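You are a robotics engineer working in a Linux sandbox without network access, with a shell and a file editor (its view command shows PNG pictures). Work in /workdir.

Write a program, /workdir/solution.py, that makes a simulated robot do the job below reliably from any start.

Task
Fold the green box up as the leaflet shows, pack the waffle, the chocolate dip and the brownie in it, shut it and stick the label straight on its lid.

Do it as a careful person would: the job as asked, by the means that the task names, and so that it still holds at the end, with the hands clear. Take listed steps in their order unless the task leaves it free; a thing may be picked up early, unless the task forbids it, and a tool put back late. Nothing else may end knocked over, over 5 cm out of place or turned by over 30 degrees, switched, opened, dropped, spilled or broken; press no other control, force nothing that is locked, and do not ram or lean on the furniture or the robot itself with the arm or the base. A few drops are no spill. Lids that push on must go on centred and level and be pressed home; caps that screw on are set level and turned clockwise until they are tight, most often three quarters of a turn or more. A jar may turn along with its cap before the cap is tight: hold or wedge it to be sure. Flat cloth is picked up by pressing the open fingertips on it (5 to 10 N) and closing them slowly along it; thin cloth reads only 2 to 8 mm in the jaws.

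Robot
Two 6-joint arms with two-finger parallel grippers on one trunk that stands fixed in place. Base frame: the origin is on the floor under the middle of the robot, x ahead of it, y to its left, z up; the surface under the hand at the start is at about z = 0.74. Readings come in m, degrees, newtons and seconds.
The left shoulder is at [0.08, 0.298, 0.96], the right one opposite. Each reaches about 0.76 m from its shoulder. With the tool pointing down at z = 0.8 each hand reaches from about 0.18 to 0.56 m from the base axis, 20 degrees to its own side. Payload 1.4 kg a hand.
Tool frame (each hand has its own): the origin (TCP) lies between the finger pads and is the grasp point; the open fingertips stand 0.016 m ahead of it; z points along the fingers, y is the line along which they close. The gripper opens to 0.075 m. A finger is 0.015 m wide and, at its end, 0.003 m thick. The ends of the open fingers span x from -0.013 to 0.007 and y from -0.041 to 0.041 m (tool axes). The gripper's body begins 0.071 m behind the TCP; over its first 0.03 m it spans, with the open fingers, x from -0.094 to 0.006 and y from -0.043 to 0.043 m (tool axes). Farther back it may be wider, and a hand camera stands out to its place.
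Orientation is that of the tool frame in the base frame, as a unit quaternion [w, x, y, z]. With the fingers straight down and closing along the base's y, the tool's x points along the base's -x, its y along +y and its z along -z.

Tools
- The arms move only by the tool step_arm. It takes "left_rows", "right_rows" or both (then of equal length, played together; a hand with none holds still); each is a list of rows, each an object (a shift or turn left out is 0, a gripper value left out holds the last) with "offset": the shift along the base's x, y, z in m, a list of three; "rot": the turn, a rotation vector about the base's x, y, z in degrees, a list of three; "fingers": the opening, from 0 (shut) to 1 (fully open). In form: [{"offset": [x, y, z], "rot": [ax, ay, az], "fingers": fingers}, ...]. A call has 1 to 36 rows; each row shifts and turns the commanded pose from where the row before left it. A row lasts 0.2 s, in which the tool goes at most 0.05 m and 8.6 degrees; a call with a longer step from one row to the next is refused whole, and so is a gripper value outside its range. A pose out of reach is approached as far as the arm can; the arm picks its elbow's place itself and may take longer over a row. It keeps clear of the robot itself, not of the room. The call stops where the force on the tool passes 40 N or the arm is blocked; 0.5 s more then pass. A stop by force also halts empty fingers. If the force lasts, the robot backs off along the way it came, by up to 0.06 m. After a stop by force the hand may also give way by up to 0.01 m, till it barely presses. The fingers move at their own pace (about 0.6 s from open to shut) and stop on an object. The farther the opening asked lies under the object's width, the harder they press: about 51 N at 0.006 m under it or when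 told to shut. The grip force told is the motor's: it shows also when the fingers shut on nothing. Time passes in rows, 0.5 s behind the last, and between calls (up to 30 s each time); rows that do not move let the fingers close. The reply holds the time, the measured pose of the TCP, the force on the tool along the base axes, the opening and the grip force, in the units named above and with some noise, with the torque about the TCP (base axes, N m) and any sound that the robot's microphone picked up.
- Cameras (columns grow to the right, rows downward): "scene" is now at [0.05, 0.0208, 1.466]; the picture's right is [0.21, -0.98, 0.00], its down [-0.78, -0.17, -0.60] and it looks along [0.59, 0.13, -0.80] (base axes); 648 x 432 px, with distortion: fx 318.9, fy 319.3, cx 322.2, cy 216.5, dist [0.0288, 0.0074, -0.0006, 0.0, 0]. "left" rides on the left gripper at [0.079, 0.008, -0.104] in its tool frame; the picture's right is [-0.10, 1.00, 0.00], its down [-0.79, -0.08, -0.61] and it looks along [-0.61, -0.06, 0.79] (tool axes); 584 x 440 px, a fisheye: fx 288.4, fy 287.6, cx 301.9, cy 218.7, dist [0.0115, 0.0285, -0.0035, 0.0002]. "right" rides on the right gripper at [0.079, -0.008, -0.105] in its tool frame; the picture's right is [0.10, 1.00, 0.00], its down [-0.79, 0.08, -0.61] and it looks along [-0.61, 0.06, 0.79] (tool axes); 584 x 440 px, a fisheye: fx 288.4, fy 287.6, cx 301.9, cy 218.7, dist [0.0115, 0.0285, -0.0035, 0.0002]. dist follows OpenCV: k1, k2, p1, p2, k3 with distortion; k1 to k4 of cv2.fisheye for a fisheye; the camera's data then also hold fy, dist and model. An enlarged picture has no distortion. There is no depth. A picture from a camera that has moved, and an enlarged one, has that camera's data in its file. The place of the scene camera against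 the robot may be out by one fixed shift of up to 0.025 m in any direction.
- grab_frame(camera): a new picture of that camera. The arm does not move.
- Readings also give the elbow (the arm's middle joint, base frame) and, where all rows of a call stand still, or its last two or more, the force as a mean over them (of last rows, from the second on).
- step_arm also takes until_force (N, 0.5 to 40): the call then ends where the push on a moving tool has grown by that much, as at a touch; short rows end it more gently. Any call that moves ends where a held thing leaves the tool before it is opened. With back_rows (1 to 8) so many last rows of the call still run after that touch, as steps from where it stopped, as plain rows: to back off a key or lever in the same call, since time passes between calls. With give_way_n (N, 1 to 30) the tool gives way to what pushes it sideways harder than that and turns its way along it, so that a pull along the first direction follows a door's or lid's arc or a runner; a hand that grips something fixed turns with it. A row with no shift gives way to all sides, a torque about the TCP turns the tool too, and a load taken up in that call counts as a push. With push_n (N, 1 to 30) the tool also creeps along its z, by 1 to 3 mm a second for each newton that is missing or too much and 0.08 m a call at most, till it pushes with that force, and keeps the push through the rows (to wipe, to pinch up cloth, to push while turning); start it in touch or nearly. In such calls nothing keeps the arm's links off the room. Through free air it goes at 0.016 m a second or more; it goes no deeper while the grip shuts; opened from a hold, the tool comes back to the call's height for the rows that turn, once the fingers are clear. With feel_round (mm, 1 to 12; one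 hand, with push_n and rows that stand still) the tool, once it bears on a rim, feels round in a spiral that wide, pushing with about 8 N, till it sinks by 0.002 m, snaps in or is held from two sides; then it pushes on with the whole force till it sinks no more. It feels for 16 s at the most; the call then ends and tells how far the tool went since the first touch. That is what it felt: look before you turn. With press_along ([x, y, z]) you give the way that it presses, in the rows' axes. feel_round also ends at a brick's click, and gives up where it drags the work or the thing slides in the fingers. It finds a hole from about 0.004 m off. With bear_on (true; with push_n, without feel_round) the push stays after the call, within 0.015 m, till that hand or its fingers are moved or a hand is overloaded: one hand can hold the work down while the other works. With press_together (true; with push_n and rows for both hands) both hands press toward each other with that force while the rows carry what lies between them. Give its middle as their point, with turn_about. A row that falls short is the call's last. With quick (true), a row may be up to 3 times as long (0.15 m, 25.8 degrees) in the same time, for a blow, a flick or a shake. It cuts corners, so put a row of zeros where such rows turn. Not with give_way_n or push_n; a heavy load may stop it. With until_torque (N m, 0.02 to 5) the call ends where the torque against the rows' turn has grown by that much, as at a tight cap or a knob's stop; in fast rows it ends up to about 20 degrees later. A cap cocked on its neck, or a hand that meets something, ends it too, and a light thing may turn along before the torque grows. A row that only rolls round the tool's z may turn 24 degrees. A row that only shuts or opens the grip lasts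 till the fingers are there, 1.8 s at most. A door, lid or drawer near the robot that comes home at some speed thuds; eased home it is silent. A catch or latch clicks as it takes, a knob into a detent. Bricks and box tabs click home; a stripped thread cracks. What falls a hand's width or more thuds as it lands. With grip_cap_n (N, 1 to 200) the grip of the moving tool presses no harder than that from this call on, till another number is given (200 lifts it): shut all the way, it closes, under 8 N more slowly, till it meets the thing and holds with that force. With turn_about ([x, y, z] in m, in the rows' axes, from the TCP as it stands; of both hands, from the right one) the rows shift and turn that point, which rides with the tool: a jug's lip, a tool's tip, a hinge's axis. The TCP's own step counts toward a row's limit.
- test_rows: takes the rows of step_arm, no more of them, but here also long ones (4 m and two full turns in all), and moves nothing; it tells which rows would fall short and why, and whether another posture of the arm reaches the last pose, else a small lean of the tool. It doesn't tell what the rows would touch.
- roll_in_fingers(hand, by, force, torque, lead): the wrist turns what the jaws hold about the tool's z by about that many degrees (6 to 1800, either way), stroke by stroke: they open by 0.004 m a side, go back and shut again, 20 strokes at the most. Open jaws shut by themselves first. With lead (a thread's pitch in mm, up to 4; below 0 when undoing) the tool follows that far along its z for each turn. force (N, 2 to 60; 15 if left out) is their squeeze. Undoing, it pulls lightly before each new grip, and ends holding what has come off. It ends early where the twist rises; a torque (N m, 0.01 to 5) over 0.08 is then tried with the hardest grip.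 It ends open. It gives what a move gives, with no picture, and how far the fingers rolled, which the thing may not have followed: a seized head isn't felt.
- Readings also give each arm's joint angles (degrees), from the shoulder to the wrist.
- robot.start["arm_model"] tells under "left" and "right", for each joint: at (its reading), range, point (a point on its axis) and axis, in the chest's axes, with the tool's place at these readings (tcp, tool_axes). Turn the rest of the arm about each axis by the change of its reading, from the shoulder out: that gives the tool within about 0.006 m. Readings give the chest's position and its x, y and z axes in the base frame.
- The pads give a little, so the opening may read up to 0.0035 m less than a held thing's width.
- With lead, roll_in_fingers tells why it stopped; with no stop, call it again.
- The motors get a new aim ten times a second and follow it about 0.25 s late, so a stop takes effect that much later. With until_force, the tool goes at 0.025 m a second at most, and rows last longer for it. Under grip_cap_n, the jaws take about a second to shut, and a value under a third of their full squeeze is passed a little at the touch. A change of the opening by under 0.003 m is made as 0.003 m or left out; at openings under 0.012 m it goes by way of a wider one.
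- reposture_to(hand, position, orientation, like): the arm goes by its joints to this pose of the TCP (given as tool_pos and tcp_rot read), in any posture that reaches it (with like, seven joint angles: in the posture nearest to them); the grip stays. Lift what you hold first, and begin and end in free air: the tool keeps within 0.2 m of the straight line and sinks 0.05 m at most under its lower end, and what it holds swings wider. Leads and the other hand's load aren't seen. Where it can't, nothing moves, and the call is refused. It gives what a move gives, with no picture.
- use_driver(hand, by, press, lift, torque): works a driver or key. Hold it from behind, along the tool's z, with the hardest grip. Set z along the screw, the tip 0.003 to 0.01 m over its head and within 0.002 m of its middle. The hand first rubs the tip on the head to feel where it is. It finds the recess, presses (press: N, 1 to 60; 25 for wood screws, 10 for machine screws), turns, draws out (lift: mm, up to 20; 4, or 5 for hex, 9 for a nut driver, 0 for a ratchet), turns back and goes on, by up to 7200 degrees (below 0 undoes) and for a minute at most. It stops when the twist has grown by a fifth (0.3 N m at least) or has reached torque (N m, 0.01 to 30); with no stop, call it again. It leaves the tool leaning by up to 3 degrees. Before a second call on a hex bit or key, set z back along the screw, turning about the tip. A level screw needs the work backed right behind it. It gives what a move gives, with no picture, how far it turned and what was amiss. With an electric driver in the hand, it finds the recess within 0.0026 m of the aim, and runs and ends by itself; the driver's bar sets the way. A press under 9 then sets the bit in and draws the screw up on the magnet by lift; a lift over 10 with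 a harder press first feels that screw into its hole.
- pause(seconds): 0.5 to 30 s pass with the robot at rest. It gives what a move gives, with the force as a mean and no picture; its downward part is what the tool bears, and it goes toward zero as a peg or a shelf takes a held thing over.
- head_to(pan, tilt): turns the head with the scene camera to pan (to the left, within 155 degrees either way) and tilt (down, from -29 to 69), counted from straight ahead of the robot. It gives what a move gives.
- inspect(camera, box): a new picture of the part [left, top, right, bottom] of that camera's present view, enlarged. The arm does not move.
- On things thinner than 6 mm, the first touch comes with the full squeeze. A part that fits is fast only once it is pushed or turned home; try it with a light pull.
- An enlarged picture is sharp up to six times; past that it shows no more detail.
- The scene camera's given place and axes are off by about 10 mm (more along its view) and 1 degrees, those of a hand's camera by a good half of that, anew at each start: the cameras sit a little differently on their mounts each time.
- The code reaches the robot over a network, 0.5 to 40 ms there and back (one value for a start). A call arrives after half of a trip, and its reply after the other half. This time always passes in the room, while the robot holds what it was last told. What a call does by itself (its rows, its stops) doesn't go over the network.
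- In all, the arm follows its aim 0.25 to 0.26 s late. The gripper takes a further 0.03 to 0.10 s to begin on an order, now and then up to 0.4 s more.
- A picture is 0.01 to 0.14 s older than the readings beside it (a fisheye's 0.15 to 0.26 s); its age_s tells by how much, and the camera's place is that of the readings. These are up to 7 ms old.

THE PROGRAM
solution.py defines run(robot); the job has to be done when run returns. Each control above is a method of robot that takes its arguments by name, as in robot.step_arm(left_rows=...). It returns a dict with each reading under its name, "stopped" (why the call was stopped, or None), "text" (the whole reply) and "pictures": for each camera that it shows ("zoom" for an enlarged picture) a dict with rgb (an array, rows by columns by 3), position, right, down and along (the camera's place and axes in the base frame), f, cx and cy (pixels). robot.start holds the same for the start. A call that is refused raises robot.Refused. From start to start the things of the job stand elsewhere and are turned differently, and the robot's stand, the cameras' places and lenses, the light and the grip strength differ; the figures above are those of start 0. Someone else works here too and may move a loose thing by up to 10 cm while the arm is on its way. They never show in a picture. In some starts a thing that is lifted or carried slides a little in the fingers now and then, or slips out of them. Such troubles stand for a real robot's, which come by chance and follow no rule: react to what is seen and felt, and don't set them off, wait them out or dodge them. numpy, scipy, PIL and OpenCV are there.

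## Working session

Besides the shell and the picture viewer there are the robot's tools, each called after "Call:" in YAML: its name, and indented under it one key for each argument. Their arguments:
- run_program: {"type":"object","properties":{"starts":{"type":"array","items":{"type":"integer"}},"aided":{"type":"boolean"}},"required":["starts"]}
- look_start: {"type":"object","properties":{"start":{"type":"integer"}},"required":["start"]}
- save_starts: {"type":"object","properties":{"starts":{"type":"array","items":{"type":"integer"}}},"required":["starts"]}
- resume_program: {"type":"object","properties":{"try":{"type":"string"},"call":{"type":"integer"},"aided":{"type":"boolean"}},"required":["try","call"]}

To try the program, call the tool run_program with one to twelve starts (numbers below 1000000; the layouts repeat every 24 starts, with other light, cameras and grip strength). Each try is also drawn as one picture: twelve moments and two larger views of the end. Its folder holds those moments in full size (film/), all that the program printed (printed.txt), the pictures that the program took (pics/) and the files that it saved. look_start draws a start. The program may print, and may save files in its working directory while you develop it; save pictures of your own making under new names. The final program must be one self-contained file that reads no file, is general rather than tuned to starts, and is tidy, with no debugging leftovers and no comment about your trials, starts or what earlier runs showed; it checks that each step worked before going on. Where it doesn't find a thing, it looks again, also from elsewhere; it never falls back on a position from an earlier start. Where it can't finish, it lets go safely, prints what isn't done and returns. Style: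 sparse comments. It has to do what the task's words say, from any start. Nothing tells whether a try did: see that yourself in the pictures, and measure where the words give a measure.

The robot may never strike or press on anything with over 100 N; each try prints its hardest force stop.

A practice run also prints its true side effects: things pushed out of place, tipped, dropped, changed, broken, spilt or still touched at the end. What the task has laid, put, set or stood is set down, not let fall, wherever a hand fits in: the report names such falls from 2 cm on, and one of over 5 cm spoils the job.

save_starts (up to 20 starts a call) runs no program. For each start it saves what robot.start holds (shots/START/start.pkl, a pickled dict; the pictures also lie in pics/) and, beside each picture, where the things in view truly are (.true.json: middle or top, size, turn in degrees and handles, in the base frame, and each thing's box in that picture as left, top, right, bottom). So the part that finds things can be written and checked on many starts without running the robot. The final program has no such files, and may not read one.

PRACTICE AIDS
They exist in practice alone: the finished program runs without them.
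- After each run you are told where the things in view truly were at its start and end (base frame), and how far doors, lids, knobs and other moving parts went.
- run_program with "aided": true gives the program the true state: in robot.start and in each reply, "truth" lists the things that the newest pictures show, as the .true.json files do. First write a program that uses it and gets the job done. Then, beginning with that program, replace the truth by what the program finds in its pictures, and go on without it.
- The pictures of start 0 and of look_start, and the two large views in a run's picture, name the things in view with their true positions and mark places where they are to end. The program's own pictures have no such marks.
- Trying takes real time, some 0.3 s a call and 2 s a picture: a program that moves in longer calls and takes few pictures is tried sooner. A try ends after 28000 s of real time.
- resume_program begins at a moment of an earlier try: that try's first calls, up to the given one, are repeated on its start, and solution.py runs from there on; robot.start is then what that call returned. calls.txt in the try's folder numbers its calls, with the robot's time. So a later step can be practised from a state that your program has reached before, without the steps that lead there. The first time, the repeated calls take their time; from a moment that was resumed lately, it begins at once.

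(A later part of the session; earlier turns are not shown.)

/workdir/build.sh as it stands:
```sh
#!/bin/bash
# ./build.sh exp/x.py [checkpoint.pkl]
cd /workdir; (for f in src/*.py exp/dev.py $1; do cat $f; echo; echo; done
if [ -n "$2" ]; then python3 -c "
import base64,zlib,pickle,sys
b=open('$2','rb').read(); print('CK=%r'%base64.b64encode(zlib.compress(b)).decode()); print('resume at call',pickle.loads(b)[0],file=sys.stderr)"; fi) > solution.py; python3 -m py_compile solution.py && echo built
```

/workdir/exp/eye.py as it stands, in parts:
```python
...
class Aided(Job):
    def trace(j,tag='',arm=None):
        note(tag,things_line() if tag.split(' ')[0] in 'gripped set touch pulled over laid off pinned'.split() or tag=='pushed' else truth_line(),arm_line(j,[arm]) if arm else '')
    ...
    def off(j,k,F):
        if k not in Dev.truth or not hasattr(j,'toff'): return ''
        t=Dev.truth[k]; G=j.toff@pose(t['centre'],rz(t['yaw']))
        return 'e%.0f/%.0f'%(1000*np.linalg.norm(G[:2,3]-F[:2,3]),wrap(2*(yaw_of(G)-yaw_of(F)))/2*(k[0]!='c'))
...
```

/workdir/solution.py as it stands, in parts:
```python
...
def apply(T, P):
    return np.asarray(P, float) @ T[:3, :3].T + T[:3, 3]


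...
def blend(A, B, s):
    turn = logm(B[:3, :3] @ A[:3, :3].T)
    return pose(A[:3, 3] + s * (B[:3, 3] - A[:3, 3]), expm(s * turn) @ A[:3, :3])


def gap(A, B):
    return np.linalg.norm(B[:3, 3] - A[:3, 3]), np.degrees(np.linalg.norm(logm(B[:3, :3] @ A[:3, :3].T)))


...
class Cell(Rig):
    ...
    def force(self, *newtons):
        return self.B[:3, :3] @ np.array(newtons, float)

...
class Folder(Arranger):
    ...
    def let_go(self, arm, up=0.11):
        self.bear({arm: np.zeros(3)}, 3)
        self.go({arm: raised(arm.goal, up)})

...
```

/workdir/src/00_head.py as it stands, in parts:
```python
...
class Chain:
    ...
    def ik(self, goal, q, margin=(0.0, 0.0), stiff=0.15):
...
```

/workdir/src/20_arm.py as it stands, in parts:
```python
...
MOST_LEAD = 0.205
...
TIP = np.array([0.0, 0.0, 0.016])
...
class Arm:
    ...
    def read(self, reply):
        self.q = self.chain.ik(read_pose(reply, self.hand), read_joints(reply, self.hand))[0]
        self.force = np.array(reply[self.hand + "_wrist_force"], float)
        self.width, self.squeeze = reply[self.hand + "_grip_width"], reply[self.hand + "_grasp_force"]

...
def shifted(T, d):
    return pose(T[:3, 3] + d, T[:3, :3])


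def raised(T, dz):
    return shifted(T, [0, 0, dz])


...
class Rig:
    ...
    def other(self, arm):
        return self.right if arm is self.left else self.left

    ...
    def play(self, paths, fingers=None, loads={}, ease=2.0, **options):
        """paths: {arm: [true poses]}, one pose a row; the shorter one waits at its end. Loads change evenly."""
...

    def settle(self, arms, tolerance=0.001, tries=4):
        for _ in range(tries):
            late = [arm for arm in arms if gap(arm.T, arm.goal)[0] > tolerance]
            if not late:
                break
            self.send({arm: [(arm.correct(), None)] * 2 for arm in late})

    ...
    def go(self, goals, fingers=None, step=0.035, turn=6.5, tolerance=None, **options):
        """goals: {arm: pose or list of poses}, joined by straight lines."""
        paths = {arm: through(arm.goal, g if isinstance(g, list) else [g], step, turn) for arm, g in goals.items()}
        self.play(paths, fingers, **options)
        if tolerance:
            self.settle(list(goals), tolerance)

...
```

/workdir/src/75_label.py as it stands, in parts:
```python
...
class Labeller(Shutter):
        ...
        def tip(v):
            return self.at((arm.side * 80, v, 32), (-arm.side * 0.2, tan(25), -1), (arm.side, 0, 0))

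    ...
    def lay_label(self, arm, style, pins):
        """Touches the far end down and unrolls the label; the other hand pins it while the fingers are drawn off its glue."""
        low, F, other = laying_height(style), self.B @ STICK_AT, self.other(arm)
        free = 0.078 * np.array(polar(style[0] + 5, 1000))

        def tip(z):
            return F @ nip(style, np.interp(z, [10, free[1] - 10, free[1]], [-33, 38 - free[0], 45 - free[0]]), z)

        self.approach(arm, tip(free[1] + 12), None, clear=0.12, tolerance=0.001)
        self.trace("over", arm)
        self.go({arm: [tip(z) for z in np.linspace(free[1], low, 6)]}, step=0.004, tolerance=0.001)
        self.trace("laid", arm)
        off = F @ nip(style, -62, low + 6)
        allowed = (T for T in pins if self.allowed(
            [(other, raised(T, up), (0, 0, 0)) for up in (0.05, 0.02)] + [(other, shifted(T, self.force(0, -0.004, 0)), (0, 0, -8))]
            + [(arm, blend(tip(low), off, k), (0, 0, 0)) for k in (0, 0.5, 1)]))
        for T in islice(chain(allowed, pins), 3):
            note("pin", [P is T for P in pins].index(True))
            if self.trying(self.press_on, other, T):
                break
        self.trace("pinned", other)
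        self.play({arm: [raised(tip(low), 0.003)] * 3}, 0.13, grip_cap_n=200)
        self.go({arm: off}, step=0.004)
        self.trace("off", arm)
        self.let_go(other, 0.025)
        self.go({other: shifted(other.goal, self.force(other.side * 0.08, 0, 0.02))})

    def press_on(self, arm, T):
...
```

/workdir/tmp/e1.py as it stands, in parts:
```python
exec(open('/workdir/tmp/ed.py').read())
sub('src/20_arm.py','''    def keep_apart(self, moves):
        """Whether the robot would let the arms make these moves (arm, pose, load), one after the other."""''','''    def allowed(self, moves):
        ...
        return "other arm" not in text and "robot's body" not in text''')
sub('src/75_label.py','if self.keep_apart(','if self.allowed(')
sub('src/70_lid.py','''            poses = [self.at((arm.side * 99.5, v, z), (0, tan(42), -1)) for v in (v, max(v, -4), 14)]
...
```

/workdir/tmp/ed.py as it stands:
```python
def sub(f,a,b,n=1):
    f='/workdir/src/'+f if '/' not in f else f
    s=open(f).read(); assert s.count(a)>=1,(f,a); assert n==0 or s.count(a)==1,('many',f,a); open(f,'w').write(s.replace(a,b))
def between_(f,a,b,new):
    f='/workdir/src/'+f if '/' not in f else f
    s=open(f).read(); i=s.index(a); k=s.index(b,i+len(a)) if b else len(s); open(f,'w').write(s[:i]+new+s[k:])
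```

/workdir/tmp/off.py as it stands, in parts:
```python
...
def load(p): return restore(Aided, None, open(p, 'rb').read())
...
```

```bash
cd /workdir && export OMP_NUM_THREADS=1 && cat > tmp/t11.py <<'E'
exec(open('/workdir/tmp/off.py').read())
d='runs/'+sys.argv[1]; j=load(d+'/ck_end.pkl'); M=pickle.load(open(d+'/moves.pkl','rb'))
for k,m in enumerate(M):
    hand,told,P,q,F,tq,aim,way,n,goal,strain=m[:11]
    if not int(sys.argv[2])<=n<=int(sys.argv[3]) or hand[0]!=sys.argv[4]: continue
    a=j.left if hand=='left' else j.right
    nxt=next((x[1] for x in M[k+1:] if x[0]==hand),told)
    qq=a.chain.ik(P,q)[0]; qt=a.chain.ik(nxt,aim)[0]
    f=lambda x:' '.join('%5.2f'%v for v in x[1:5])
    print(n,'way',f(way),'| cmd-aim',f(np.degrees(qt-aim)),'| q-aim',f(np.degrees(qq-aim)),'| cmd-q',f(np.degrees(qt-qq)))
E
python3 tmp/t11.py 088_start108 349 358 l; echo; python3 tmp/t11.py 088_start126 276 285 l; echo; python3 tmp/t11.py 088_start109 847 854 l; git -C /workdir status 2>/dev/null | head -1; grep -n "polar(lid - 90" src/70_lid.py
```

```text
349 way  1.00  1.00 -1.00  1.00 | cmd-aim  1.16  0.83 -0.65  0.79 | q-aim -1.22  2.50 -1.08  0.22 | cmd-q  2.38 -1.67  0.43  0.58
350 way  1.00 -1.00  1.00  1.00 | cmd-aim  2.44 -0.70  0.56  0.79 | q-aim  0.36  1.78 -0.97  0.21 | cmd-q  2.08 -2.48  1.53  0.59
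351 way -1.00 -1.00  1.00  1.00 | cmd-aim -0.36 -2.46  1.58  0.79 | q-aim  0.41 -1.26  0.91  0.30 | cmd-q -0.77 -1.20  0.67  0.49
352 way -1.00  1.00 -1.00  1.00 | cmd-aim -0.83 -0.11 -0.10  0.79 | q-aim  0.42  0.05  0.41  0.15 | cmd-q -1.25 -0.16 -0.51  0.65
353 way -1.00  1.00 -1.00  1.00 | cmd-aim -1.31 -0.11 -0.56  0.79 | q-aim  0.18  0.48 -0.31  0.37 | cmd-q -1.49 -0.60 -0.25  0.43
354 way  1.00  1.00 -1.00  1.00 | cmd-aim  1.04  0.26 -0.60  0.79 | q-aim -1.30  1.67 -1.01  0.35 | cmd-q  2.33 -1.41  0.40  0.44
355 way  1.00 -1.00  1.00 -1.00 | cmd-aim  2.39 -0.99  0.58 -0.69 | q-aim  0.75  1.08 -0.38 -0.30 | cmd-q  1.64 -2.06  0.97 -0.39
356 way -1.00 -1.00  1.00 -1.00 | cmd-aim -0.38 -2.04  1.02 -0.69 | q-aim  0.50 -0.19 -0.05 -0.24 | cmd-q -0.87 -1.86  1.07 -0.45
357 way -1.00  1.00  1.00 -1.00 | cmd-aim -0.93  0.10  1.02 -0.69 | q-aim -0.13  2.00 -0.16 -0.27 | cmd-q -0.80 -1.90  1.18 -0.42
358 way -1.00 -1.00  1.00 -1.00 | cmd-aim -0.93 -1.07  1.23 -0.69 | q-aim -0.14  1.72  0.02 -0.23 | cmd-q -0.80 -2.79  1.21 -0.46

276 way  1.00  1.00 -1.00  1.00 | cmd-aim  1.16  0.83 -0.65  0.80 | q-aim -0.81  3.32 -2.11  0.18 | cmd-q  1.97 -2.49  1.46  0.62
277 way  1.00 -1.00  1.00  1.00 | cmd-aim  2.03 -0.70  0.56  0.80 | q-aim -0.52  3.05 -1.88  0.24 | cmd-q  2.55 -3.76  2.44  0.56
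278 way  1.00 -1.00  1.00  1.00 | cmd-aim  2.61 -2.55  2.37  0.80 | q-aim  0.16  1.31 -0.34  0.37 | cmd-q  2.45 -3.86  2.71  0.42
279 way -1.00 -1.00  1.00 -1.00 | cmd-aim -0.27 -2.55  2.37 -0.69 | q-aim  0.29 -0.09  0.40 -0.00 | cmd-q -0.56 -2.46  1.97 -0.69
280 way -1.00  1.00 -1.00 -1.00 | cmd-aim -0.62 -0.16  0.30 -0.69 | q-aim  0.19  0.98 -0.35 -0.04 | cmd-q -0.81 -1.14  0.65 -0.65
281 way  1.00  1.00 -1.00 -0.94 | cmd-aim  1.61  0.24 -0.17 -0.64 | q-aim -0.51  1.50 -0.77 -0.17 | cmd-q  2.12 -1.26  0.60 -0.48
282 way  1.00 -1.00  1.00 -0.94 | cmd-aim  2.18 -1.00  0.80 -0.64 | q-aim  0.05  1.20 -0.67 -0.10 | cmd-q  2.13 -2.20  1.47 -0.54
283 way  1.00 -1.00  1.00 -0.94 | cmd-aim  2.18 -2.18  1.52 -0.64 | q-aim  0.71 -0.52  0.40 -0.09 | cmd-q  1.47 -1.66  1.12 -0.55
284 way -1.00  1.00 -1.00 -0.94 | cmd-aim -0.48  0.03 -0.13 -0.64 | q-aim  0.63  0.46 -0.16 -0.15 | cmd-q -1.11 -0.43  0.04 -0.49
285 way -1.00 -1.00 -1.00 -0.94 | cmd-aim -1.17 -1.10 -0.13 -0.64 | q-aim  0.50  0.76 -0.69 -0.20 | cmd-q -1.67 -1.87  0.57 -0.44

847 way  1.00  1.00 -1.00  1.00 | cmd-aim  1.16  0.83 -0.65  0.79 | q-aim -0.97  1.52  0.64 -0.42 | cmd-q  2.13 -0.69 -1.29  1.21
848 way  1.00 -1.00 -1.00  1.00 | cmd-aim  2.19 -0.70 -1.34  1.35 | q-aim  0.07  1.58 -0.73  0.63 | cmd-q  2.12 -2.28 -0.62  0.72
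849 way  1.00 -1.00  1.00 -1.00 | cmd-aim  2.19 -2.26  0.21 -0.41 | q-aim -0.00  0.53 -0.94 -0.10 | cmd-q  2.19 -2.79  1.15 -0.31
850 way  1.00 -1.00  1.00 -1.00 | cmd-aim  1.55 -1.17  0.36 -0.46 | q-aim -0.91  1.48 -1.21  0.39 | cmd-q  2.46 -2.66  1.57 -0.85
851 way  1.00 -1.00  1.00 -1.00 | cmd-aim  2.52 -2.55  1.62 -0.99 | q-aim -0.38  0.76 -0.29 -0.47 | cmd-q  2.90 -3.30  1.91 -0.52
852 way  1.00 -1.00  1.00  1.00 | cmd-aim  2.88 -2.55  1.96  0.59 | q-aim  0.60 -0.51  0.59 -0.11 | cmd-q  2.28 -2.04  1.37  0.71
853 way -1.00  1.00 -1.00  1.00 | cmd-aim -0.14 -0.16  0.09  0.85 | q-aim  0.61 -0.00  1.01  0.17 | cmd-q -0.75 -0.15 -0.91  0.68
854 way -1.00  1.00 -1.00  1.00 | cmd-aim -0.81 -0.16 -0.96  0.85 | q-aim  0.46  0.47  0.07  0.21 | cmd-q -1.27 -0.63 -1.03  0.64
125:        self.bear({arm: self.force(0, *polar(lid - 90, 4)), self.other(arm): np.zeros(3)}, 3)
```

```bash
cd /workdir && export OMP_NUM_THREADS=1 && python3 - <<'E'
exec(open('/workdir/tmp/ed.py').read())
sub('20_arm.py','''    def settle(self, arms, tolerance=0.001, tries=4):
        for _ in range(tries):
            late = [arm for arm in arms if gap(arm.T, arm.goal)[0] > tolerance]
''','''    def settle(self, arms, tolerance=0.001):
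        """Joints that stick and slip hunt round their aim, so less is asked with each try."""
        for k in range(7):
            late = [arm for arm in arms if gap(arm.T, arm.goal)[0] > tolerance + 0.0006 * k]
''')
sub('75_label.py','''[(arm, blend(tip(low), off, k), (0, 0, 0)) for k in (0, 0.5, 1)]))''','''[(arm, raised(blend(tip(low), off, k), up), (0, 0, 0)) for k in (0, 0.5, 1) for up in (0.022, 0)]))''')
sub('75_label.py','''        self.play({arm: [raised(tip(low), 0.003)] * 3}, 0.13, grip_cap_n=200)
        self.go({arm: off}, step=0.004)
        self.trace("off", arm)
        self.let_go(other, 0.025)
        self.go({other: shifted(other.goal, self.force(other.side * 0.08, 0, 0.02))})
''','''        with suppress(Stopped):
            self.play({arm: [raised(tip(low), 0.003)] * 3}, 0.13, grip_cap_n=200)
            self.go({arm: off}, step=0.004, skips=2)
        self.trace("off", arm)
        self.let_go(other, 0.025)
        self.go({other: shifted(other.goal, self.force(other.side * 0.08, 0, 0.02))})
        if np.linalg.norm(apply(arm.T, TIP) - apply(off, TIP)) > 0.015:
            self.go({arm: off}, 0.13, step=0.004)
''')
E
grep -n "tries=\|settle(" src/*.py | grep -v "def until\|self.until\|def insist"; ./build.sh exp/eye.py && python3 tmp/chk.py solution.py x
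```

```text
src/20_arm.py:367:    def settle(self, arms, tolerance=0.001):
src/20_arm.py:390:            self.settle(list(goals), tolerance)
src/50_job.py:93:            self.settle([arm], tolerance)
src/56_food.py:90:        self.settle([arm], 0.002)
built
undefined CK in run
unused ['Aided', 'closeup', 'face_samples', 'os', 'run', 'tlook'] ['__getattr__', 'about', 'arc', 'beside', 'call', 'difference', 'drawn', 'find', 'jaws', 'laying', 'leaning', 'mk', 'outside', 'pinch', 'press', 'push', 'rating', 'rect', 'residuals', 'spare', 'step', 'taking', 'tip', 'touch', 'under', 'unpack']
```

Call:
run_program:
  starts: [123,110,126,117,111,144,145,146,148,149,151,160]
  aided: true

```text
start 123: the program ran to its end; ended at 1398 s after 825 calls; force stops 1, the hardest at 40 N; side effects: none; picture: runs/089_start123/film.png
truly, at the start (base frame, m): green box middle [0.322, 0.001, 0.741], turned -81.0 degrees; waffle middle [0.607, 0.261, 0.749], turned -84.0 degrees; green box inside top [0.326, 0.002, 0.743], turned -81.0 degrees; chocolate dip middle [0.375, 0.326, 0.748], turned -84.0 degrees; brownie middle [0.274, 0.312, 0.748], turned 22.0 degrees; label middle [0.316, -0.376, 0.815], turned -101.0 degrees; green box left wall top middle [0.295, 0.174, 0.741], turned to 0.0 degrees (shut 90.0, open 0.0); green box left outer wall middle [0.301, 0.137, 0.741], turned to 0.0 degrees (shut 90.0, open 0.0); green box left inner wall middle [0.289, 0.21, 0.741], turned to 0.0 degrees (shut 90.0, open 0.0); green box front wall middle [0.228, -0.014, 0.741], turned to 0.0 degrees (shut 90.0, open 0.0); green box left front ear middle [0.209, 0.112, 0.741], turned to -0.0 degrees (shut 90.0, open 0.0); green box left back ear middle [0.395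, 0.142, 0.741], turned to 0.0 degrees (shut 90.0, open 0.0); green box right front ear middle [0.249, -0.139, 0.741], turned to -0.0 degrees (shut 90.0, open 0.0); green box right outer wall middle [0.344, -0.134, 0.741], turned to 0.0 degrees (shut 90.0, open 0.0); green box back wall middle [0.417, 0.016, 0.741], turned to -0.0 degrees (shut 90.0, open 0.0); green box right wall top middle [0.35, -0.171, 0.741], turned to 0.0 degrees (shut 90.0, open 0.0)
truly, at the end (base frame, m): brownie middle [0.403, 0.05, 0.751], turned -88.0 degrees; label middle [0.43, -0.005, 0.809], turned -88.0 degrees; label feeder middle [0.354, -0.383, 0.777], turned -101.0 degrees; green box left wall top middle [0.421, 0.117, 0.81], turned to 81.1 degrees (shut 90.0, open 0.0); green box left outer wall middle [0.42, 0.12, 0.776], turned to 89.7 degrees (shut 90.0, open 0.0)
truly, parts that move: green box left wall top turns from 90 (shut) to 0 (open) degrees: 0 at the start, -0.1 to 99.2 on the way, 81.1 at the end; green box left outer wall turns from 90 (shut) to 0 (open) degrees: 0 at the start, -0.3 to 90.5 on the way, 89.7 at the end; green box left inner wall turns from 90 (shut) to 0 (open) degrees: 0 at the start, 0 to 111.2 on the way, 98.3 at the end; green box front wall turns from 90 (shut) to 0 (open) degrees: 0 at the start, 0 to 162 on the way, 89.2 at the end; green box left front ear turns from 90 (shut) to 0 (open) degrees: -0 at the start, -78.9 to 172 on the way, 89.6 at the end; green box left back ear turns from 90 (shut) to 0 (open) degrees: 0 at the start, 0 to 172 on the way, 89.6 at the end; green box right front ear turns from 90 (shut) to 0 (open) degrees: -0 at the start, -78.9 to 172 on the way, 89.5 at the end; green box right outer wall turns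 from 90 (shut) to 0 (open) degrees: 0 at the start, 0 to 91.3 on the way, 89.6 at the end

start 110: the program ran to its end; ended at 1386 s after 812 calls; force stops 0; side effects: none; picture: runs/089_start110/film.png
truly, at the start (base frame, m): green box middle [0.504, -0.05, 0.741], turned 31.0 degrees; waffle middle [0.531, 0.29, 0.749], turned 174.0 degrees; green box inside top [0.502, -0.047, 0.743], turned 31.0 degrees; chocolate dip middle [0.48, 0.394, 0.748], turned -39.0 degrees; brownie middle [0.372, 0.419, 0.748], turned 159.0 degrees; label middle [0.413, -0.37, 0.815], turned -90.0 degrees; label feeder middle [0.451, -0.37, 0.777], turned -90.0 degrees; green box left inner wall middle [0.323, -0.159, 0.741], turned to 0.0 degrees (shut 90.0, open 0.0); green box left front ear middle [0.443, -0.197, 0.741], turned to -0.0 degrees (shut 90.0, open 0.0); green box left wall top middle [0.354, -0.14, 0.741], turned to 0.0 degrees (shut 90.0, open 0.0); green box left outer wall middle [0.386, -0.121, 0.741], turned to 0.0 degrees (shut 90.0, open 0.0)
truly, at the end (base frame, m): label middle [0.432, 0.006, 0.809], turned -93.0 degrees; label feeder middle [0.451, -0.37, 0.777], turned -90.0 degrees; green box left wall top middle [0.427, 0.126, 0.81], turned to 82.7 degrees (shut 90.0, open 0.0)
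truly, parts that move: green box left inner wall turns from 90 (shut) to 0 (open) degrees: 0 at the start, 0 to 110.6 on the way, 96.6 at the end; green box left front ear turns from 90 (shut) to 0 (open) degrees: -0 at the start, -78.9 to 172 on the way, 89.6 at the end; green box left wall top turns from 90 (shut) to 0 (open) degrees: 0 at the start, -0.2 to 99.4 on the way, 82.7 at the end; green box left outer wall turns from 90 (shut) to 0 (open) degrees: 0 at the start, -0.8 to 90.5 on the way, 89.6 at the end; green box tuck flap turns from 90 (shut) to 0 (open) degrees: -0 at the start, -0.2 to 136.9 on the way, 88.6 at the end; green box left back ear turns from 90 (shut) to 0 (open) degrees: 0 at the start, 0 to 172 on the way, 89.6 at the end; green box back wall turns from 90 (shut) to 0 (open) degrees: -0 at the start, -0 to 91.1 on the way, 91.1 at the end; green box left lid wing turns from 90 (shut) to 0 (open) degrees: 0 at the start, -1 to 166.7 on the way, 89.2 at the end

start 126: the program ran to its end; ended at 1218 s after 726 calls; force stops 0; side effects: none; picture: runs/089_start126/film.png
truly, at the start (base frame, m): green box middle [0.464, 0.207, 0.741], turned 160.0 degrees; waffle middle [0.487, 0.477, 0.749], turned 83.0 degrees; green box inside top [0.463, 0.203, 0.743], turned 160.0 degrees; chocolate dip middle [0.34, 0.428, 0.748], turned -86.0 degrees; brownie middle [0.276, 0.526, 0.748], turned -27.0 degrees; label middle [0.31, -0.199, 0.815], turned -95.0 degrees; green box right front ear middle [0.377, 0.339, 0.741], turned to -0.0 degrees (shut 90.0, open 0.0); green box right lid wing middle [0.289, 0.069, 0.741], turned to 0.0 degrees (shut 90.0, open 0.0); green box tuck flap middle [0.368, -0.056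, 0.741], turned to -0.0 degrees (shut 90.0, open 0.0); green box right wall top middle [0.3, 0.267, 0.741], turned to 0.0 degrees (shut 90.0, open 0.0); green box right outer wall middle [0.335, 0.254, 0.741], turned to 0.0 degrees (shut 90.0, open 0.0); green box right inner wall middle [0.266, 0.28, 0.741], turned to 0.0 degrees (shut 90.0, open 0.0); green box lid middle [0.399, 0.029, 0.741], turned to -0.0 degrees (shut 90.0, open 0.0); green box front wall middle [0.497, 0.296, 0.741], turned to 0.0 degrees (shut 90.0, open 0.0); label feeder middle [0.348, -0.202, 0.777], turned -95.0 degrees; green box right back ear middle [0.312, 0.162, 0.741], turned to 0.0 degrees (shut 90.0, open 0.0)
truly, at the end (base frame, m): green box middle [0.443, 0.031, 0.741], turned -92.0 degrees; label middle [0.444, 0.003, 0.809], turned -92.0 degrees; label feeder middle [0.348, -0.202, 0.777], turned -95.0 degrees; green box left wall top middle [0.447, 0.131, 0.811], turned to 73.6 degrees (shut 90.0, open 0.0); green box left outer wall middle [0.447, 0.134, 0.776], turned to 89.8 degrees (shut 90.0, open 0.0)
truly, parts that move: green box right front ear turns from 90 (shut) to 0 (open) degrees: -0 at the start, -78.9 to 172 on the way, 89.5 at the end; green box right lid wing turns from 90 (shut) to 0 (open) degrees: 0 at the start, -1.5 to 164.3 on the way, 89.1 at the end; green box tuck flap turns from 90 (shut) to 0 (open) degrees: -0 at the start, -0 to 138.9 on the way, 88.6 at the end; green box right wall top turns from 90 (shut) to 0 (open) degrees: 0 at the start, -0.1 to 99.1 on the way, 89.6 at the end; green box right outer wall turns from 90 (shut) to 0 (open) degrees: 0 at the start, 0 to 90.5 on the way, 89.6 at the end; green box right inner wall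 turns from 90 (shut) to 0 (open) degrees: 0 at the start, 0 to 108.5 on the way, 89.8 at the end; green box lid turns from 90 (shut) to 0 (open) degrees: -0 at the start, -5.2 to 91.1 on the way, 91.1 at the end; green box front wall turns from 90 (shut) to 0 (open) degrees: 0 at the start, -0.1 to 162.1 on the way, 89.2 at the end

start 117: the program ran to its end; ended at 1294 s after 766 calls; force stops 0; side effects: none; picture: runs/089_start117/film.png
truly, at the start (base frame, m): green box middle [0.441, -0.03, 0.741], turned -90.0 degrees; waffle middle [0.589, 0.225, 0.749], turned 52.0 degrees; green box inside top [0.445, -0.03, 0.743], turned -90.0 degrees; chocolate dip middle [0.644, 0.346, 0.748], turned 47.0 degrees; brownie middle [0.511, 0.361, 0.748], turned 21.0 degrees; label middle [0.632, -0.367, 0.815], turned -75.0 degrees; green box front wall middle [0.346, -0.03, 0.741], turned to 0.0 degrees (shut 90.0, open 0.0); green box right front ear middle [0.347, -0.157, 0.741], turned to -0.0 degrees (shut 90.0, open 0.0); green box left front ear middle [0.347, 0.098, 0.741], turned to -0.0 degrees (shut 90.0, open 0.0); green box right outer wall middle [0.441, -0.167, 0.741], turned to 0.0 degrees (shut 90.0, open 0.0); green box right wall top middle [0.441, -0.205, 0.741], turned to 0.0 degrees (shut 90.0, open 0.0); green box right inner wall middle [0.441, -0.241, 0.741], turned to 0.0 degrees (shut 90.0, open 0.0); green box left outer wall middle [0.441, 0.108, 0.741], turned to 0.0 degrees (shut 90.0, open 0.0); green box back wall middle [0.537, -0.03, 0.741], turned to -0.0 degrees (shut 90.0, open 0.0); green box left wall top middle [0.441, 0.145, 0.741], turned to 0.0 degrees (shut 90.0, open 0.0); green box right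 back ear middle [0.536, -0.157, 0.741], turned to 0.0 degrees (shut 90.0, open 0.0)
truly, at the end (base frame, m): brownie middle [0.423, 0.051, 0.751], turned -96.0 degrees; label middle [0.443, -0.005, 0.809], turned -97.0 degrees; green box left wall top middle [0.449, 0.115, 0.81], turned to 78.1 degrees (shut 90.0, open 0.0)
truly, parts that move: green box front wall turns from 90 (shut) to 0 (open) degrees: 0 at the start, 0 to 162 on the way, 89.2 at the end; green box right front ear turns from 90 (shut) to 0 (open) degrees: -0 at the start, -78.9 to 172 on the way, 89.5 at the end; green box left front ear turns from 90 (shut) to 0 (open) degrees: -0 at the start, -78.9 to 172 on the way, 89.6 at the end; green box right outer wall turns from 90 (shut) to 0 (open) degrees: 0 at the start, 0 to 90.7 on the way, 89.6 at the end; green box right wall top turns from 90 (shut) to 0 (open) degrees: 0 at the start, 0 to 98.9 on the way, 91 at the end; green box right inner wall turns from 90 (shut) to 0 (open) degrees: 0 at the start, -1.2 to 113.9 on the way, 88.4 at the end; green box left outer wall turns from 90 (shut) to 0 (open) degrees: 0 at the start, -0.9 to 90.5 on the way, 89.7 at the end; green box back wall turns from 90 (shut) to 0 (open) degrees: -0 at the start, -0 to 92.2 on the way, 91.1 at the end

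start 111: the program ran to its end; ended at 1321 s after 798 calls; force stops 0; side effects: none; picture: runs/089_start111/film.png
truly, at the start (base frame, m): green box middle [0.461, -0.039, 0.741], turned -118.0 degrees; waffle middle [0.745, 0.226, 0.749], turned 78.0 degrees; green box inside top [0.465, -0.041, 0.743], turned -118.0 degrees; chocolate dip middle [0.415, 0.287, 0.748], turned -85.0 degrees; brownie middle [0.294, 0.381, 0.748], turned 167.0 degrees; label middle [0.388, -0.398, 0.815], turned -96.0 degrees; label feeder middle [0.425, -0.402, 0.777], turned -96.0 degrees; green box left front ear middle [0.438, 0.118, 0.741], turned to -0.0 degrees (shut 90.0, open 0.0); green box front wall middle [0.377, 0.006, 0.741], turned to 0.0 degrees (shut 90.0, open 0.0); green box left outer wall middle [0.526, 0.083, 0.741], turned to 0.0 degrees (shut 90.0, open 0.0); green box left wall top middle [0.543, 0.116, 0.741], turned to 0.0 degrees (shut 90.0, open 0.0); green box left inner wall middle [0.56, 0.148, 0.741], turned to 0.0 degrees (shut 90.0, open 0.0); green box right inner wall middle [0.363, -0.226, 0.741], turned to 0.0 degrees (shut 90.0, open 0.0); green box right wall top middle [0.38, -0.193, 0.741], turned to 0.0 degrees (shut 90.0, open 0.0); green box right front ear middle [0.319, -0.107, 0.741], turned to -0.0 degrees (shut 90.0, open 0.0); green box left back ear middle [0.604, 0.03, 0.741], turned to 0.0 degrees (shut 90.0, open 0.0)
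truly, at the end (base frame, m): brownie middle [0.433, 0.048, 0.751], turned 91.0 degrees; label middle [0.464, -0.012, 0.809], turned -91.0 degrees; label feeder middle [0.425, -0.402, 0.777], turned -96.0 degrees
truly, parts that move: green box left front ear turns from 90 (shut) to 0 (open) degrees: -0 at the start, -78.9 to 172 on the way, 89.6 at the end; green box front wall turns from 90 (shut) to 0 (open) degrees: 0 at the start, 0 to 162.1 on the way, 89.2 at the end; green box left outer wall turns from 90 (shut) to 0 (open) degrees: 0 at the start, -0.1 to 90.6 on the way, 89.7 at the end; green box left wall top turns from 90 (shut) to 0 (open) degrees: 0 at the start, -0.2 to 98.8 on the way, 78.9 at the end; green box left inner wall turns from 90 (shut) to 0 (open) degrees: 0 at the start, 0 to 110.4 on the way, 100.3 at the end; green box right inner wall turns from 90 (shut) to 0 (open) degrees: 0 at the start, 0 to 111.8 on the way, 91.9 at the end; green box right wall top turns from 90 (shut) to 0 (open) degrees: 0 at the start, 0 to 90 on the way, 87.5 at the end; green box right front ear turns from 90 (shut) to 0 (open) degrees: -0 at the start, -78.9 to 172 on the way, 89.5 at the end

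start 144: the program ran to its end; ended at 1256 s after 731 calls; force stops 0; side effects: none; picture: runs/089_start144/film.png
truly, at the start (base frame, m): green box middle [0.432, 0.085, 0.741], turned -76.0 degrees; waffle middle [0.457, 0.403, 0.749], turned 129.0 degrees; green box inside top [0.435, 0.086, 0.743], turned -76.0 degrees; chocolate dip middle [0.32, 0.573, 0.748], turned -28.0 degrees; brownie middle [0.336, 0.398, 0.748], turned 170.0 degrees; label middle [0.402, -0.283, 0.815], turned -84.0 degrees; label feeder middle [0.439, -0.279, 0.777], turned -84.0 degrees; green box left inner wall middle [0.379, 0.29, 0.741], turned to 0.0 degrees (shut 90.0, open 0.0); green box left wall top middle [0.388, 0.255, 0.741], turned to 0.0 degrees (shut 90.0, open 0.0); green box left outer wall middle [0.397, 0.219, 0.741], turned to 0.0 degrees (shut 90.0, open 0.0); green box left front ear middle [0.309, 0.185, 0.741], turned to -0.0 degrees (shut 90.0, open 0.0); green box left back ear middle [0.491, 0.233, 0.741], turned to 0.0 degrees (shut 90.0, open 0.0); green box left lid wing middle [0.586, 0.247, 0.741], turned to 0.0 degrees (shut 90.0, open 0.0); green box right inner wall middle [0.485, -0.119, 0.741], turned to 0.0 degrees (shut 90.0, open 0.0); green box right front ear middle [0.372, -0.062, 0.741], turned to -0.0 degrees (shut 90.0, open 0.0); green box right wall top middle [0.475, -0.084, 0.741], turned to 0.0 degrees (shut 90.0, open 0.0)
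truly, at the end (base frame, m): label middle [0.445, -0.009, 0.809], turned -88.0 degrees; label feeder middle [0.439, -0.279, 0.777], turned -84.0 degrees; green box left wall top middle [0.441, 0.111, 0.81], turned to 87.9 degrees (shut 90.0, open 0.0)
truly, parts that move: green box left inner wall turns from 90 (shut) to 0 (open) degrees: 0 at the start, 0 to 107.1 on the way, 91.5 at the end; green box left wall top turns from 90 (shut) to 0 (open) degrees: 0 at the start, 0 to 99 on the way, 87.9 at the end; green box left outer wall turns from 90 (shut) to 0 (open) degrees: 0 at the start, -0.4 to 90.5 on the way, 89.6 at the end; green box left front ear turns from 90 (shut) to 0 (open) degrees: -0 at the start, -78.9 to 172 on the way, 89.5 at the end; green box left back ear turns from 90 (shut) to 0 (open) degrees: 0 at the start, 0 to 172 on the way, 89.5 at the end; green box left lid wing turns from 90 (shut) to 0 (open) degrees: 0 at the start, -1.5 to 171 on the way, 91.7 at the end; green box right inner wall turns from 90 (shut) to 0 (open) degrees: 0 at the start, 0 to 111.2 on the way, 91.6 at the end; green box right front ear turns from 90 (shut) to 0 (open) degrees: -0 at the start, -78.9 to 172 on the way, 89.5 at the end

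start 145: the program ran to its end; ended at 1175 s after 727 calls; force stops 0; side effects: none; picture: runs/089_start145/film.png
truly, at the start (base frame, m): green box middle [0.412, 0.06, 0.741], turned -147.0 degrees; waffle middle [0.518, 0.432, 0.749], turned 133.0 degrees; green box inside top [0.414, 0.056, 0.743], turned -147.0 degrees; chocolate dip middle [0.34, 0.303, 0.748], turned 6.0 degrees; brownie middle [0.26, 0.512, 0.748], turned -56.0 degrees; label middle [0.467, -0.302, 0.815], turned -122.0 degrees; label feeder middle [0.499, -0.322, 0.777], turned -122.0 degrees; green box right lid wing middle [0.415, -0.164, 0.741], turned to 0.0 degrees (shut 90.0, open 0.0); green box front wall middle [0.36, 0.14, 0.741], turned to 0.0 degrees (shut 90.0, open 0.0); green box left front ear middle [0.468, 0.208, 0.741], turned to -0.0 degrees (shut 90.0, open 0.0); green box right back ear middle [0.355, -0.088, 0.741], turned to 0.0 degrees (shut 90.0, open 0.0); green box tuck flap middle [0.562, -0.176, 0.741], turned to -0.0 degrees (shut 90.0, open 0.0); green box right front ear middle [0.254, 0.07, 0.741], turned to -0.0 degrees (shut 90.0, open 0.0); green box right inner wall middle [0.234, -0.054, 0.741], turned to 0.0 degrees (shut 90.0, open 0.0); green box right wall top middle [0.264, -0.034, 0.741], turned to 0.0 degrees (shut 90.0, open 0.0); green box lid middle [0.514, -0.1, 0.741], turned to -0.0 degrees (shut 90.0, open 0.0)
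truly, at the end (base frame, m): label middle [0.451, -0.001, 0.809], turned -88.0 degrees; label feeder middle [0.499, -0.322, 0.777], turned -122.0 degrees; green box left wall top middle [0.437, 0.119, 0.81], turned to 87.5 degrees (shut 90.0, open 0.0)
truly, parts that move: green box right lid wing turns from 90 (shut) to 0 (open) degrees: 0 at the start, -1.5 to 168.3 on the way, 89.4 at the end; green box front wall turns from 90 (shut) to 0 (open) degrees: 0 at the start, 0 to 162.1 on the way, 89.3 at the end; green box left front ear turns from 90 (shut) to 0 (open) degrees: -0 at the start, -78.9 to 172 on the way, 89.5 at the end; green box right back ear turns from 90 (shut) to 0 (open) degrees: 0 at the start, 0 to 172 on the way, 89.6 at the end; green box tuck flap turns from 90 (shut) to 0 (open) degrees: -0 at the start, -1.3 to 132.4 on the way, 88.5 at the end; green box right front ear turns from 90 (shut) to 0 (open) degrees: -0 at the start, -78.9 to 172 on the way, 89.5 at the end; green box right inner wall turns from 90 (shut) to 0 (open) degrees: 0 at the start, 0 to 109.8 on the way, 91.2 at the end; green box right wall top turns from 90 (shut) to 0 (open) degrees: 0 at the start, -0.1 to 99.2 on the way, 88.2 at the end

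start 146: the program ran to its end; ended at 1445 s after 892 calls; force stops 0; side effects: none; picture: runs/089_start146/film.png
truly, at the start (base frame, m): green box middle [0.404, -0.057, 0.741], turned -89.0 degrees; waffle middle [0.737, 0.215, 0.749], turned 39.0 degrees; green box inside top [0.408, -0.057, 0.743], turned -89.0 degrees; chocolate dip middle [0.379, 0.241, 0.748], turned -14.0 degrees; brownie middle [0.619, 0.247, 0.748], turned 58.0 degrees; label middle [0.387, -0.423, 0.815], turned -121.0 degrees; green box front wall middle [0.309, -0.058, 0.741], turned to 0.0 degrees (shut 90.0, open 0.0); green box right front ear middle [0.312, -0.186, 0.741], turned to -0.0 degrees (shut 90.0, open 0.0); green box left front ear middle [0.308, 0.069, 0.741], turned to -0.0 degrees (shut 90.0, open 0.0); green box right outer wall middle [0.406, -0.194, 0.741], turned to 0.0 degrees (shut 90.0, open 0.0); green box left outer wall middle [0.402, 0.081, 0.741], turned to 0.0 degrees (shut 90.0, open 0.0); green box right wall top middle [0.407, -0.232, 0.741], turned to 0.0 degrees (shut 90.0, open 0.0); green box left wall top middle [0.401, 0.118, 0.741], turned to 0.0 degrees (shut 90.0, open 0.0); green box back wall middle [0.5, -0.055, 0.741], turned to -0.0 degrees (shut 90.0, open 0.0); green box right inner wall middle [0.407, -0.268, 0.741], turned to 0.0 degrees (shut 90.0, open 0.0); green box right back ear middle [0.5, -0.183, 0.741], turned to 0.0 degrees (shut 90.0, open 0.0)
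truly, at the end (base frame, m): brownie middle [0.406, 0.053, 0.751], turned 87.0 degrees; label middle [0.42, -0.004, 0.809], turned -92.0 degrees; label feeder middle [0.42, -0.442, 0.777], turned -121.0 degrees; green box left wall top middle [0.427, 0.118, 0.81], turned to 87.4 degrees (shut 90.0, open 0.0); green box left outer wall middle [0.427, 0.122, 0.776], turned to 89.6 degrees (shut 90.0, open 0.0); green box left inner wall middle [0.427, 0.114, 0.776], turned to 92.0 degrees (shut 90.0, open 0.0); green box left lid wing middle [0.428, 0.11, 0.782], turned to 89.6 degrees (shut 90.0, open 0.0)
truly, parts that move: green box front wall turns from 90 (shut) to 0 (open) degrees: 0 at the start, 0 to 162 on the way, 89.2 at the end; green box right front ear turns from 90 (shut) to 0 (open) degrees: -0 at the start, -78.9 to 172 on the way, 89.5 at the end; green box left front ear turns from 90 (shut) to 0 (open) degrees: -0 at the start, -78.9 to 172 on the way, 89.5 at the end; green box right outer wall turns from 90 (shut) to 0 (open) degrees: 0 at the start, 0 to 90.5 on the way, 89.6 at the end; green box left outer wall turns from 90 (shut) to 0 (open) degrees: 0 at the start, -0.2 to 90.5 on the way, 89.6 at the end; green box right wall top turns from 90 (shut) to 0 (open) degrees: 0 at the start, -0.1 to 99.4 on the way, 89 at the end; green box left wall top turns from 90 (shut) to 0 (open) degrees: 0 at the start, -0.2 to 99.4 on the way, 87.4 at the end; green box back wall turns from 90 (shut) to 0 (open) degrees: -0 at the start, -0 to 92.2 on the way, 91.1 at the end

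start 148: the program ran to its end; ended at 1347 s after 816 calls; force stops 0; side effects: none; picture: runs/089_start148/film.png
truly, at the start (base frame, m): green box middle [0.465, -0.068, 0.741], turned -49.0 degrees; waffle middle [0.615, 0.276, 0.749], turned -153.0 degrees; green box inside top [0.468, -0.066, 0.743], turned -49.0 degrees; chocolate dip middle [0.406, 0.312, 0.748], turned 69.0 degrees; brownie middle [0.42, 0.2, 0.748], turned 177.0 degrees; label middle [0.491, -0.455, 0.815], turned -99.0 degrees; green box left inner wall middle [0.327, 0.092, 0.741], turned to 0.0 degrees (shut 90.0, open 0.0); green box front wall middle [0.393, -0.13, 0.741], turned to 0.0 degrees (shut 90.0, open 0.0); green box left wall top middle [0.351, 0.064, 0.741], turned to 0.0 degrees (shut 90.0, open 0.0); green box left outer wall middle [0.375, 0.036, 0.741], turned to 0.0 degrees (shut 90.0, open 0.0); green box right front ear middle [0.477, -0.226, 0.741], turned to -0.0 degrees (shut 90.0, open 0.0); green box left front ear middle [0.31, -0.033, 0.741], turned to -0.0 degrees (shut 90.0, open 0.0); green box left back ear middle [0.453, 0.09, 0.741], turned to 0.0 degrees (shut 90.0, open 0.0); green box right outer wall middle [0.555, -0.172, 0.741], turned to 0.0 degrees (shut 90.0, open 0.0); green box right wall top middle [0.579, -0.201, 0.741], turned to 0.0 degrees (shut 90.0, open 0.0); green box left lid wing middle [0.532, 0.145, 0.741], turned to 0.0 degrees (shut 90.0, open 0.0)
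truly, at the end (base frame, m): brownie middle [0.396, 0.057, 0.751], turned 89.0 degrees; label middle [0.423, 0.0, 0.809], turned -92.0 degrees; label feeder middle [0.528, -0.461, 0.777], turned -99.0 degrees; green box left wall top middle [0.418, 0.124, 0.81], turned to 87.4 degrees (shut 90.0, open 0.0)
truly, parts that move: green box left inner wall turns from 90 (shut) to 0 (open) degrees: 0 at the start, 0 to 110.8 on the way, 92 at the end; green box front wall turns from 90 (shut) to 0 (open) degrees: 0 at the start, 0 to 162.1 on the way, 89.2 at the end; green box left wall top turns from 90 (shut) to 0 (open) degrees: 0 at the start, -0.2 to 99.2 on the way, 87.4 at the end; green box left outer wall turns from 90 (shut) to 0 (open) degrees: 0 at the start, -0.3 to 90.5 on the way, 89.6 at the end; green box right front ear turns from 90 (shut) to 0 (open) degrees: -0 at the start, -78.9 to 172 on the way, 89.5 at the end; green box left front ear turns from 90 (shut) to 0 (open) degrees: -0 at the start, -78.9 to 172 on the way, 89.5 at the end; green box left back ear turns from 90 (shut) to 0 (open) degrees: 0 at the start, 0 to 172 on the way, 89.5 at the end; green box right outer wall turns from 90 (shut) to 0 (open) degrees: 0 at the start, 0 to 90.9 on the way, 89.6 at the end

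start 149: the program ran to its end; ended at 2032 s after 1080 calls; force stops 0; side effects: none; picture: runs/089_start149/film.png
truly, at the start (base frame, m): green box middle [0.42, 0.042, 0.741], turned -87.0 degrees; waffle middle [0.511, 0.356, 0.749], turned 88.0 degrees; green box inside top [0.424, 0.042, 0.743], turned -87.0 degrees; chocolate dip middle [0.608, 0.376, 0.748], turned 37.0 degrees; brownie middle [0.407, 0.443, 0.748], turned 129.0 degrees; label middle [0.521, -0.252, 0.815], turned -119.0 degrees; label feeder middle [0.554, -0.271, 0.777], turned -119.0 degrees; green box right inner wall middle [0.43, -0.169, 0.741], turned to 0.0 degrees (shut 90.0, open 0.0); green box right wall top middle [0.429, -0.133, 0.741], turned to 0.0 degrees (shut 90.0, open 0.0); green box right front ear middle [0.332, -0.09, 0.741], turned to -0.0 degrees (shut 90.0, open 0.0); green box right outer wall middle [0.427, -0.095, 0.741], turned to 0.0 degrees (shut 90.0, open 0.0); green box left inner wall middle [0.409, 0.253, 0.741], turned to 0.0 degrees (shut 90.0, open 0.0)
truly, at the end (base frame, m): green box middle [0.724, 0.16, 0.741], turned -66.0 degrees; waffle middle [0.733, 0.174, 0.752], turned -65.0 degrees; green box inside top [0.728, 0.162, 0.743], turned -66.0 degrees; chocolate dip middle [0.721, 0.085, 0.751], turned 51.0 degrees; brownie middle [0.671, 0.187, 0.751], turned 114.0 degrees; label middle [0.521, -0.252, 0.815], turned -119.0 degrees; label feeder middle [0.554, -0.271, 0.777], turned -119.0 degrees
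truly, parts that move: green box right inner wall turns from 90 (shut) to 0 (open) degrees: 0 at the start, 0 to 111.8 on the way, 90.5 at the end; green box right wall top turns from 90 (shut) to 0 (open) degrees: 0 at the start, 0 to 93.2 on the way, 88.9 at the end; green box right front ear turns from 90 (shut) to 0 (open) degrees: -0 at the start, -78.9 to 172 on the way, 89.5 at the end; green box right outer wall turns from 90 (shut) to 0 (open) degrees: 0 at the start, 0 to 90.9 on the way, 89.6 at the end; green box left inner wall turns from 90 (shut) to 0 (open) degrees: 0 at the start, 0 to 111.6 on the way, 94.7 at the end; green box left wall top turns from 90 (shut) to 0 (open) degrees: 0 at the start, -0.2 to 99.2 on the way, 84.7 at the end; green box left front ear turns from 90 (shut) to 0 (open) degrees: -0 at the start, -78.9 to 172 on the way, 89.6 at the end; green box left outer wall turns from 90 (shut) to 0 (open) degrees: 0 at the start, -0.9 to 90.5 on the way, 89.6 at the end

start 151: the program ran to its end; ended at 1390 s after 832 calls; force stops 0; side effects: none; picture: runs/089_start151/film.png
truly, at the start (base frame, m): green box middle [0.425, 0.117, 0.741], turned -94.0 degrees; waffle middle [0.759, 0.313, 0.749], turned 55.0 degrees; green box inside top [0.429, 0.117, 0.743], turned -94.0 degrees; chocolate dip middle [0.424, 0.485, 0.748], turned -162.0 degrees; brownie middle [0.576, 0.411, 0.748], turned 15.0 degrees; label middle [0.537, -0.223, 0.815], turned -90.0 degrees; green box left front ear middle [0.34, 0.251, 0.741], turned to -0.0 degrees (shut 90.0, open 0.0); green box right front ear middle [0.323, -0.004, 0.741], turned to -0.0 degrees (shut 90.0, open 0.0); green box left outer wall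 middle [0.434, 0.255, 0.741], turned to 0.0 degrees (shut 90.0, open 0.0); green box left wall top middle [0.437, 0.292, 0.741], turned to 0.0 degrees (shut 90.0, open 0.0); green box left inner wall middle [0.439, 0.329, 0.741], turned to 0.0 degrees (shut 90.0, open 0.0); green box right outer wall middle [0.416, -0.02, 0.741], turned to 0.0 degrees (shut 90.0, open 0.0); green box right wall top middle [0.414, -0.057, 0.741], turned to 0.0 degrees (shut 90.0, open 0.0); green box front wall middle [0.33, 0.124, 0.741], turned to 0.0 degrees (shut 90.0, open 0.0); green box right inner wall middle [0.412, -0.094, 0.741], turned to 0.0 degrees (shut 90.0, open 0.0); green box left back ear middle [0.527, 0.239, 0.741], turned to 0.0 degrees (shut 90.0, open 0.0)
truly, at the end (base frame, m): brownie middle [0.42, 0.048, 0.751], turned -86.0 degrees; label middle [0.452, -0.007, 0.809], turned -86.0 degrees; green box left wall top middle [0.434, 0.115, 0.81], turned to 78.5 degrees (shut 90.0, open 0.0)
truly, parts that move: green box left front ear turns from 90 (shut) to 0 (open) degrees: -0 at the start, -78.9 to 172 on the way, 89.6 at the end; green box right front ear turns from 90 (shut) to 0 (open) degrees: -0 at the start, -78.9 to 172 on the way, 89.6 at the end; green box left outer wall turns from 90 (shut) to 0 (open) degrees: 0 at the start, -1.2 to 90.4 on the way, 89.7 at the end; green box left wall top turns from 90 (shut) to 0 (open) degrees: 0 at the start, -0.2 to 99.4 on the way, 78.5 at the end; green box left inner wall turns from 90 (shut) to 0 (open) degrees: 0 at the start, 0 to 110.5 on the way, 100.8 at the end; green box right outer wall turns from 90 (shut) to 0 (open) degrees: 0 at the start, 0 to 90.6 on the way, 89.6 at the end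; green box right wall top turns from 90 (shut) to 0 (open) degrees: 0 at the start, -0.1 to 99.2 on the way, 83 at the end; green box front wall turns from 90 (shut) to 0 (open) degrees: 0 at the start, 0 to 162.1 on the way, 89.2 at the end

start 160: the program ran to its end; ended at 2116 s after 1255 calls; force stops 2, the hardest at 40 N; side effects: none; picture: runs/089_start160/film.png
truly, at the start (base frame, m): green box middle [0.481, 0.034, 0.741], turned -150.0 degrees; waffle middle [0.568, 0.347, 0.749], turned -28.0 degrees; green box inside top [0.483, 0.03, 0.743], turned -150.0 degrees; chocolate dip middle [0.375, 0.432, 0.748], turned 8.0 degrees; brownie middle [0.316, 0.316, 0.748], turned 173.0 degrees; label middle [0.313, -0.264, 0.815], turned -103.0 degrees; green box right inner wall middle [0.299, -0.073, 0.741], turned to 0.0 degrees (shut 90.0, open 0.0); green box right wall top middle [0.33, -0.055, 0.741], turned to 0.0 degrees (shut 90.0, open 0.0); green box right front ear middle [0.324, 0.05, 0.741], turned to -0.0 degrees (shut 90.0, open 0.0); green box right outer wall middle [0.363, -0.036, 0.741], turned to 0.0 degrees (shut 90.0, open 0.0); green box right back ear middle [0.419, -0.112, 0.741], turned to 0.0 degrees (shut 90.0, open 0.0); green box front wall middle [0.433, 0.116, 0.741], turned to 0.0 degrees (shut 90.0, open 0.0); label feeder middle [0.35, -0.273, 0.777], turned -103.0 degrees; green box back wall middle [0.53, -0.049, 0.741], turned to -0.0 degrees (shut 90.0, open 0.0); green box right lid wing middle [0.476, -0.19, 0.741], turned to 0.0 degrees (shut 90.0, open 0.0); green box lid middle [0.577, -0.13, 0.741], turned to -0.0 degrees (shut 90.0, open 0.0)
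truly, at the end (base frame, m): green box middle [0.679, 0.146, 0.741], turned -43.0 degrees; waffle middle [0.682, 0.165, 0.752], turned -43.0 degrees; green box inside top [0.682, 0.149, 0.743], turned -43.0 degrees; chocolate dip middle [0.702, 0.078, 0.751], turned 37.0 degrees; brownie middle [0.623, 0.147, 0.751], turned 137.0 degrees; label middle [0.313, -0.264, 0.815], turned -103.0 degrees; label feeder middle [0.35, -0.273, 0.777], turned -103.0 degrees
truly, parts that move: green box right inner wall turns from 90 (shut) to 0 (open) degrees: 0 at the start, 0 to 111.5 on the way, 91.7 at the end; green box right wall top turns from 90 (shut) to 0 (open) degrees: 0 at the start, -0.1 to 93.1 on the way, 87.7 at the end; green box right front ear turns from 90 (shut) to 0 (open) degrees: -0 at the start, -78.9 to 172 on the way, 89.5 at the end; green box right outer wall turns from 90 (shut) to 0 (open) degrees: 0 at the start, -0.1 to 90.8 on the way, 89.6 at the end; green box right back ear turns from 90 (shut) to 0 (open) degrees: 0 at the start, 0 to 172 on the way, 89.6 at the end; green box front wall turns from 90 (shut) to 0 (open) degrees: 0 at the start, -0.1 to 162.1 on the way, 89.7 at the end; green box back wall turns from 90 (shut) to 0 (open) degrees: -0 at the start, -0 to 91.6 on the way, 90.7 at the end; green box right lid wing turns from 90 (shut) to 0 (open) degrees: 0 at the start, 0 to 172 on the way, 88.5 at the end
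```

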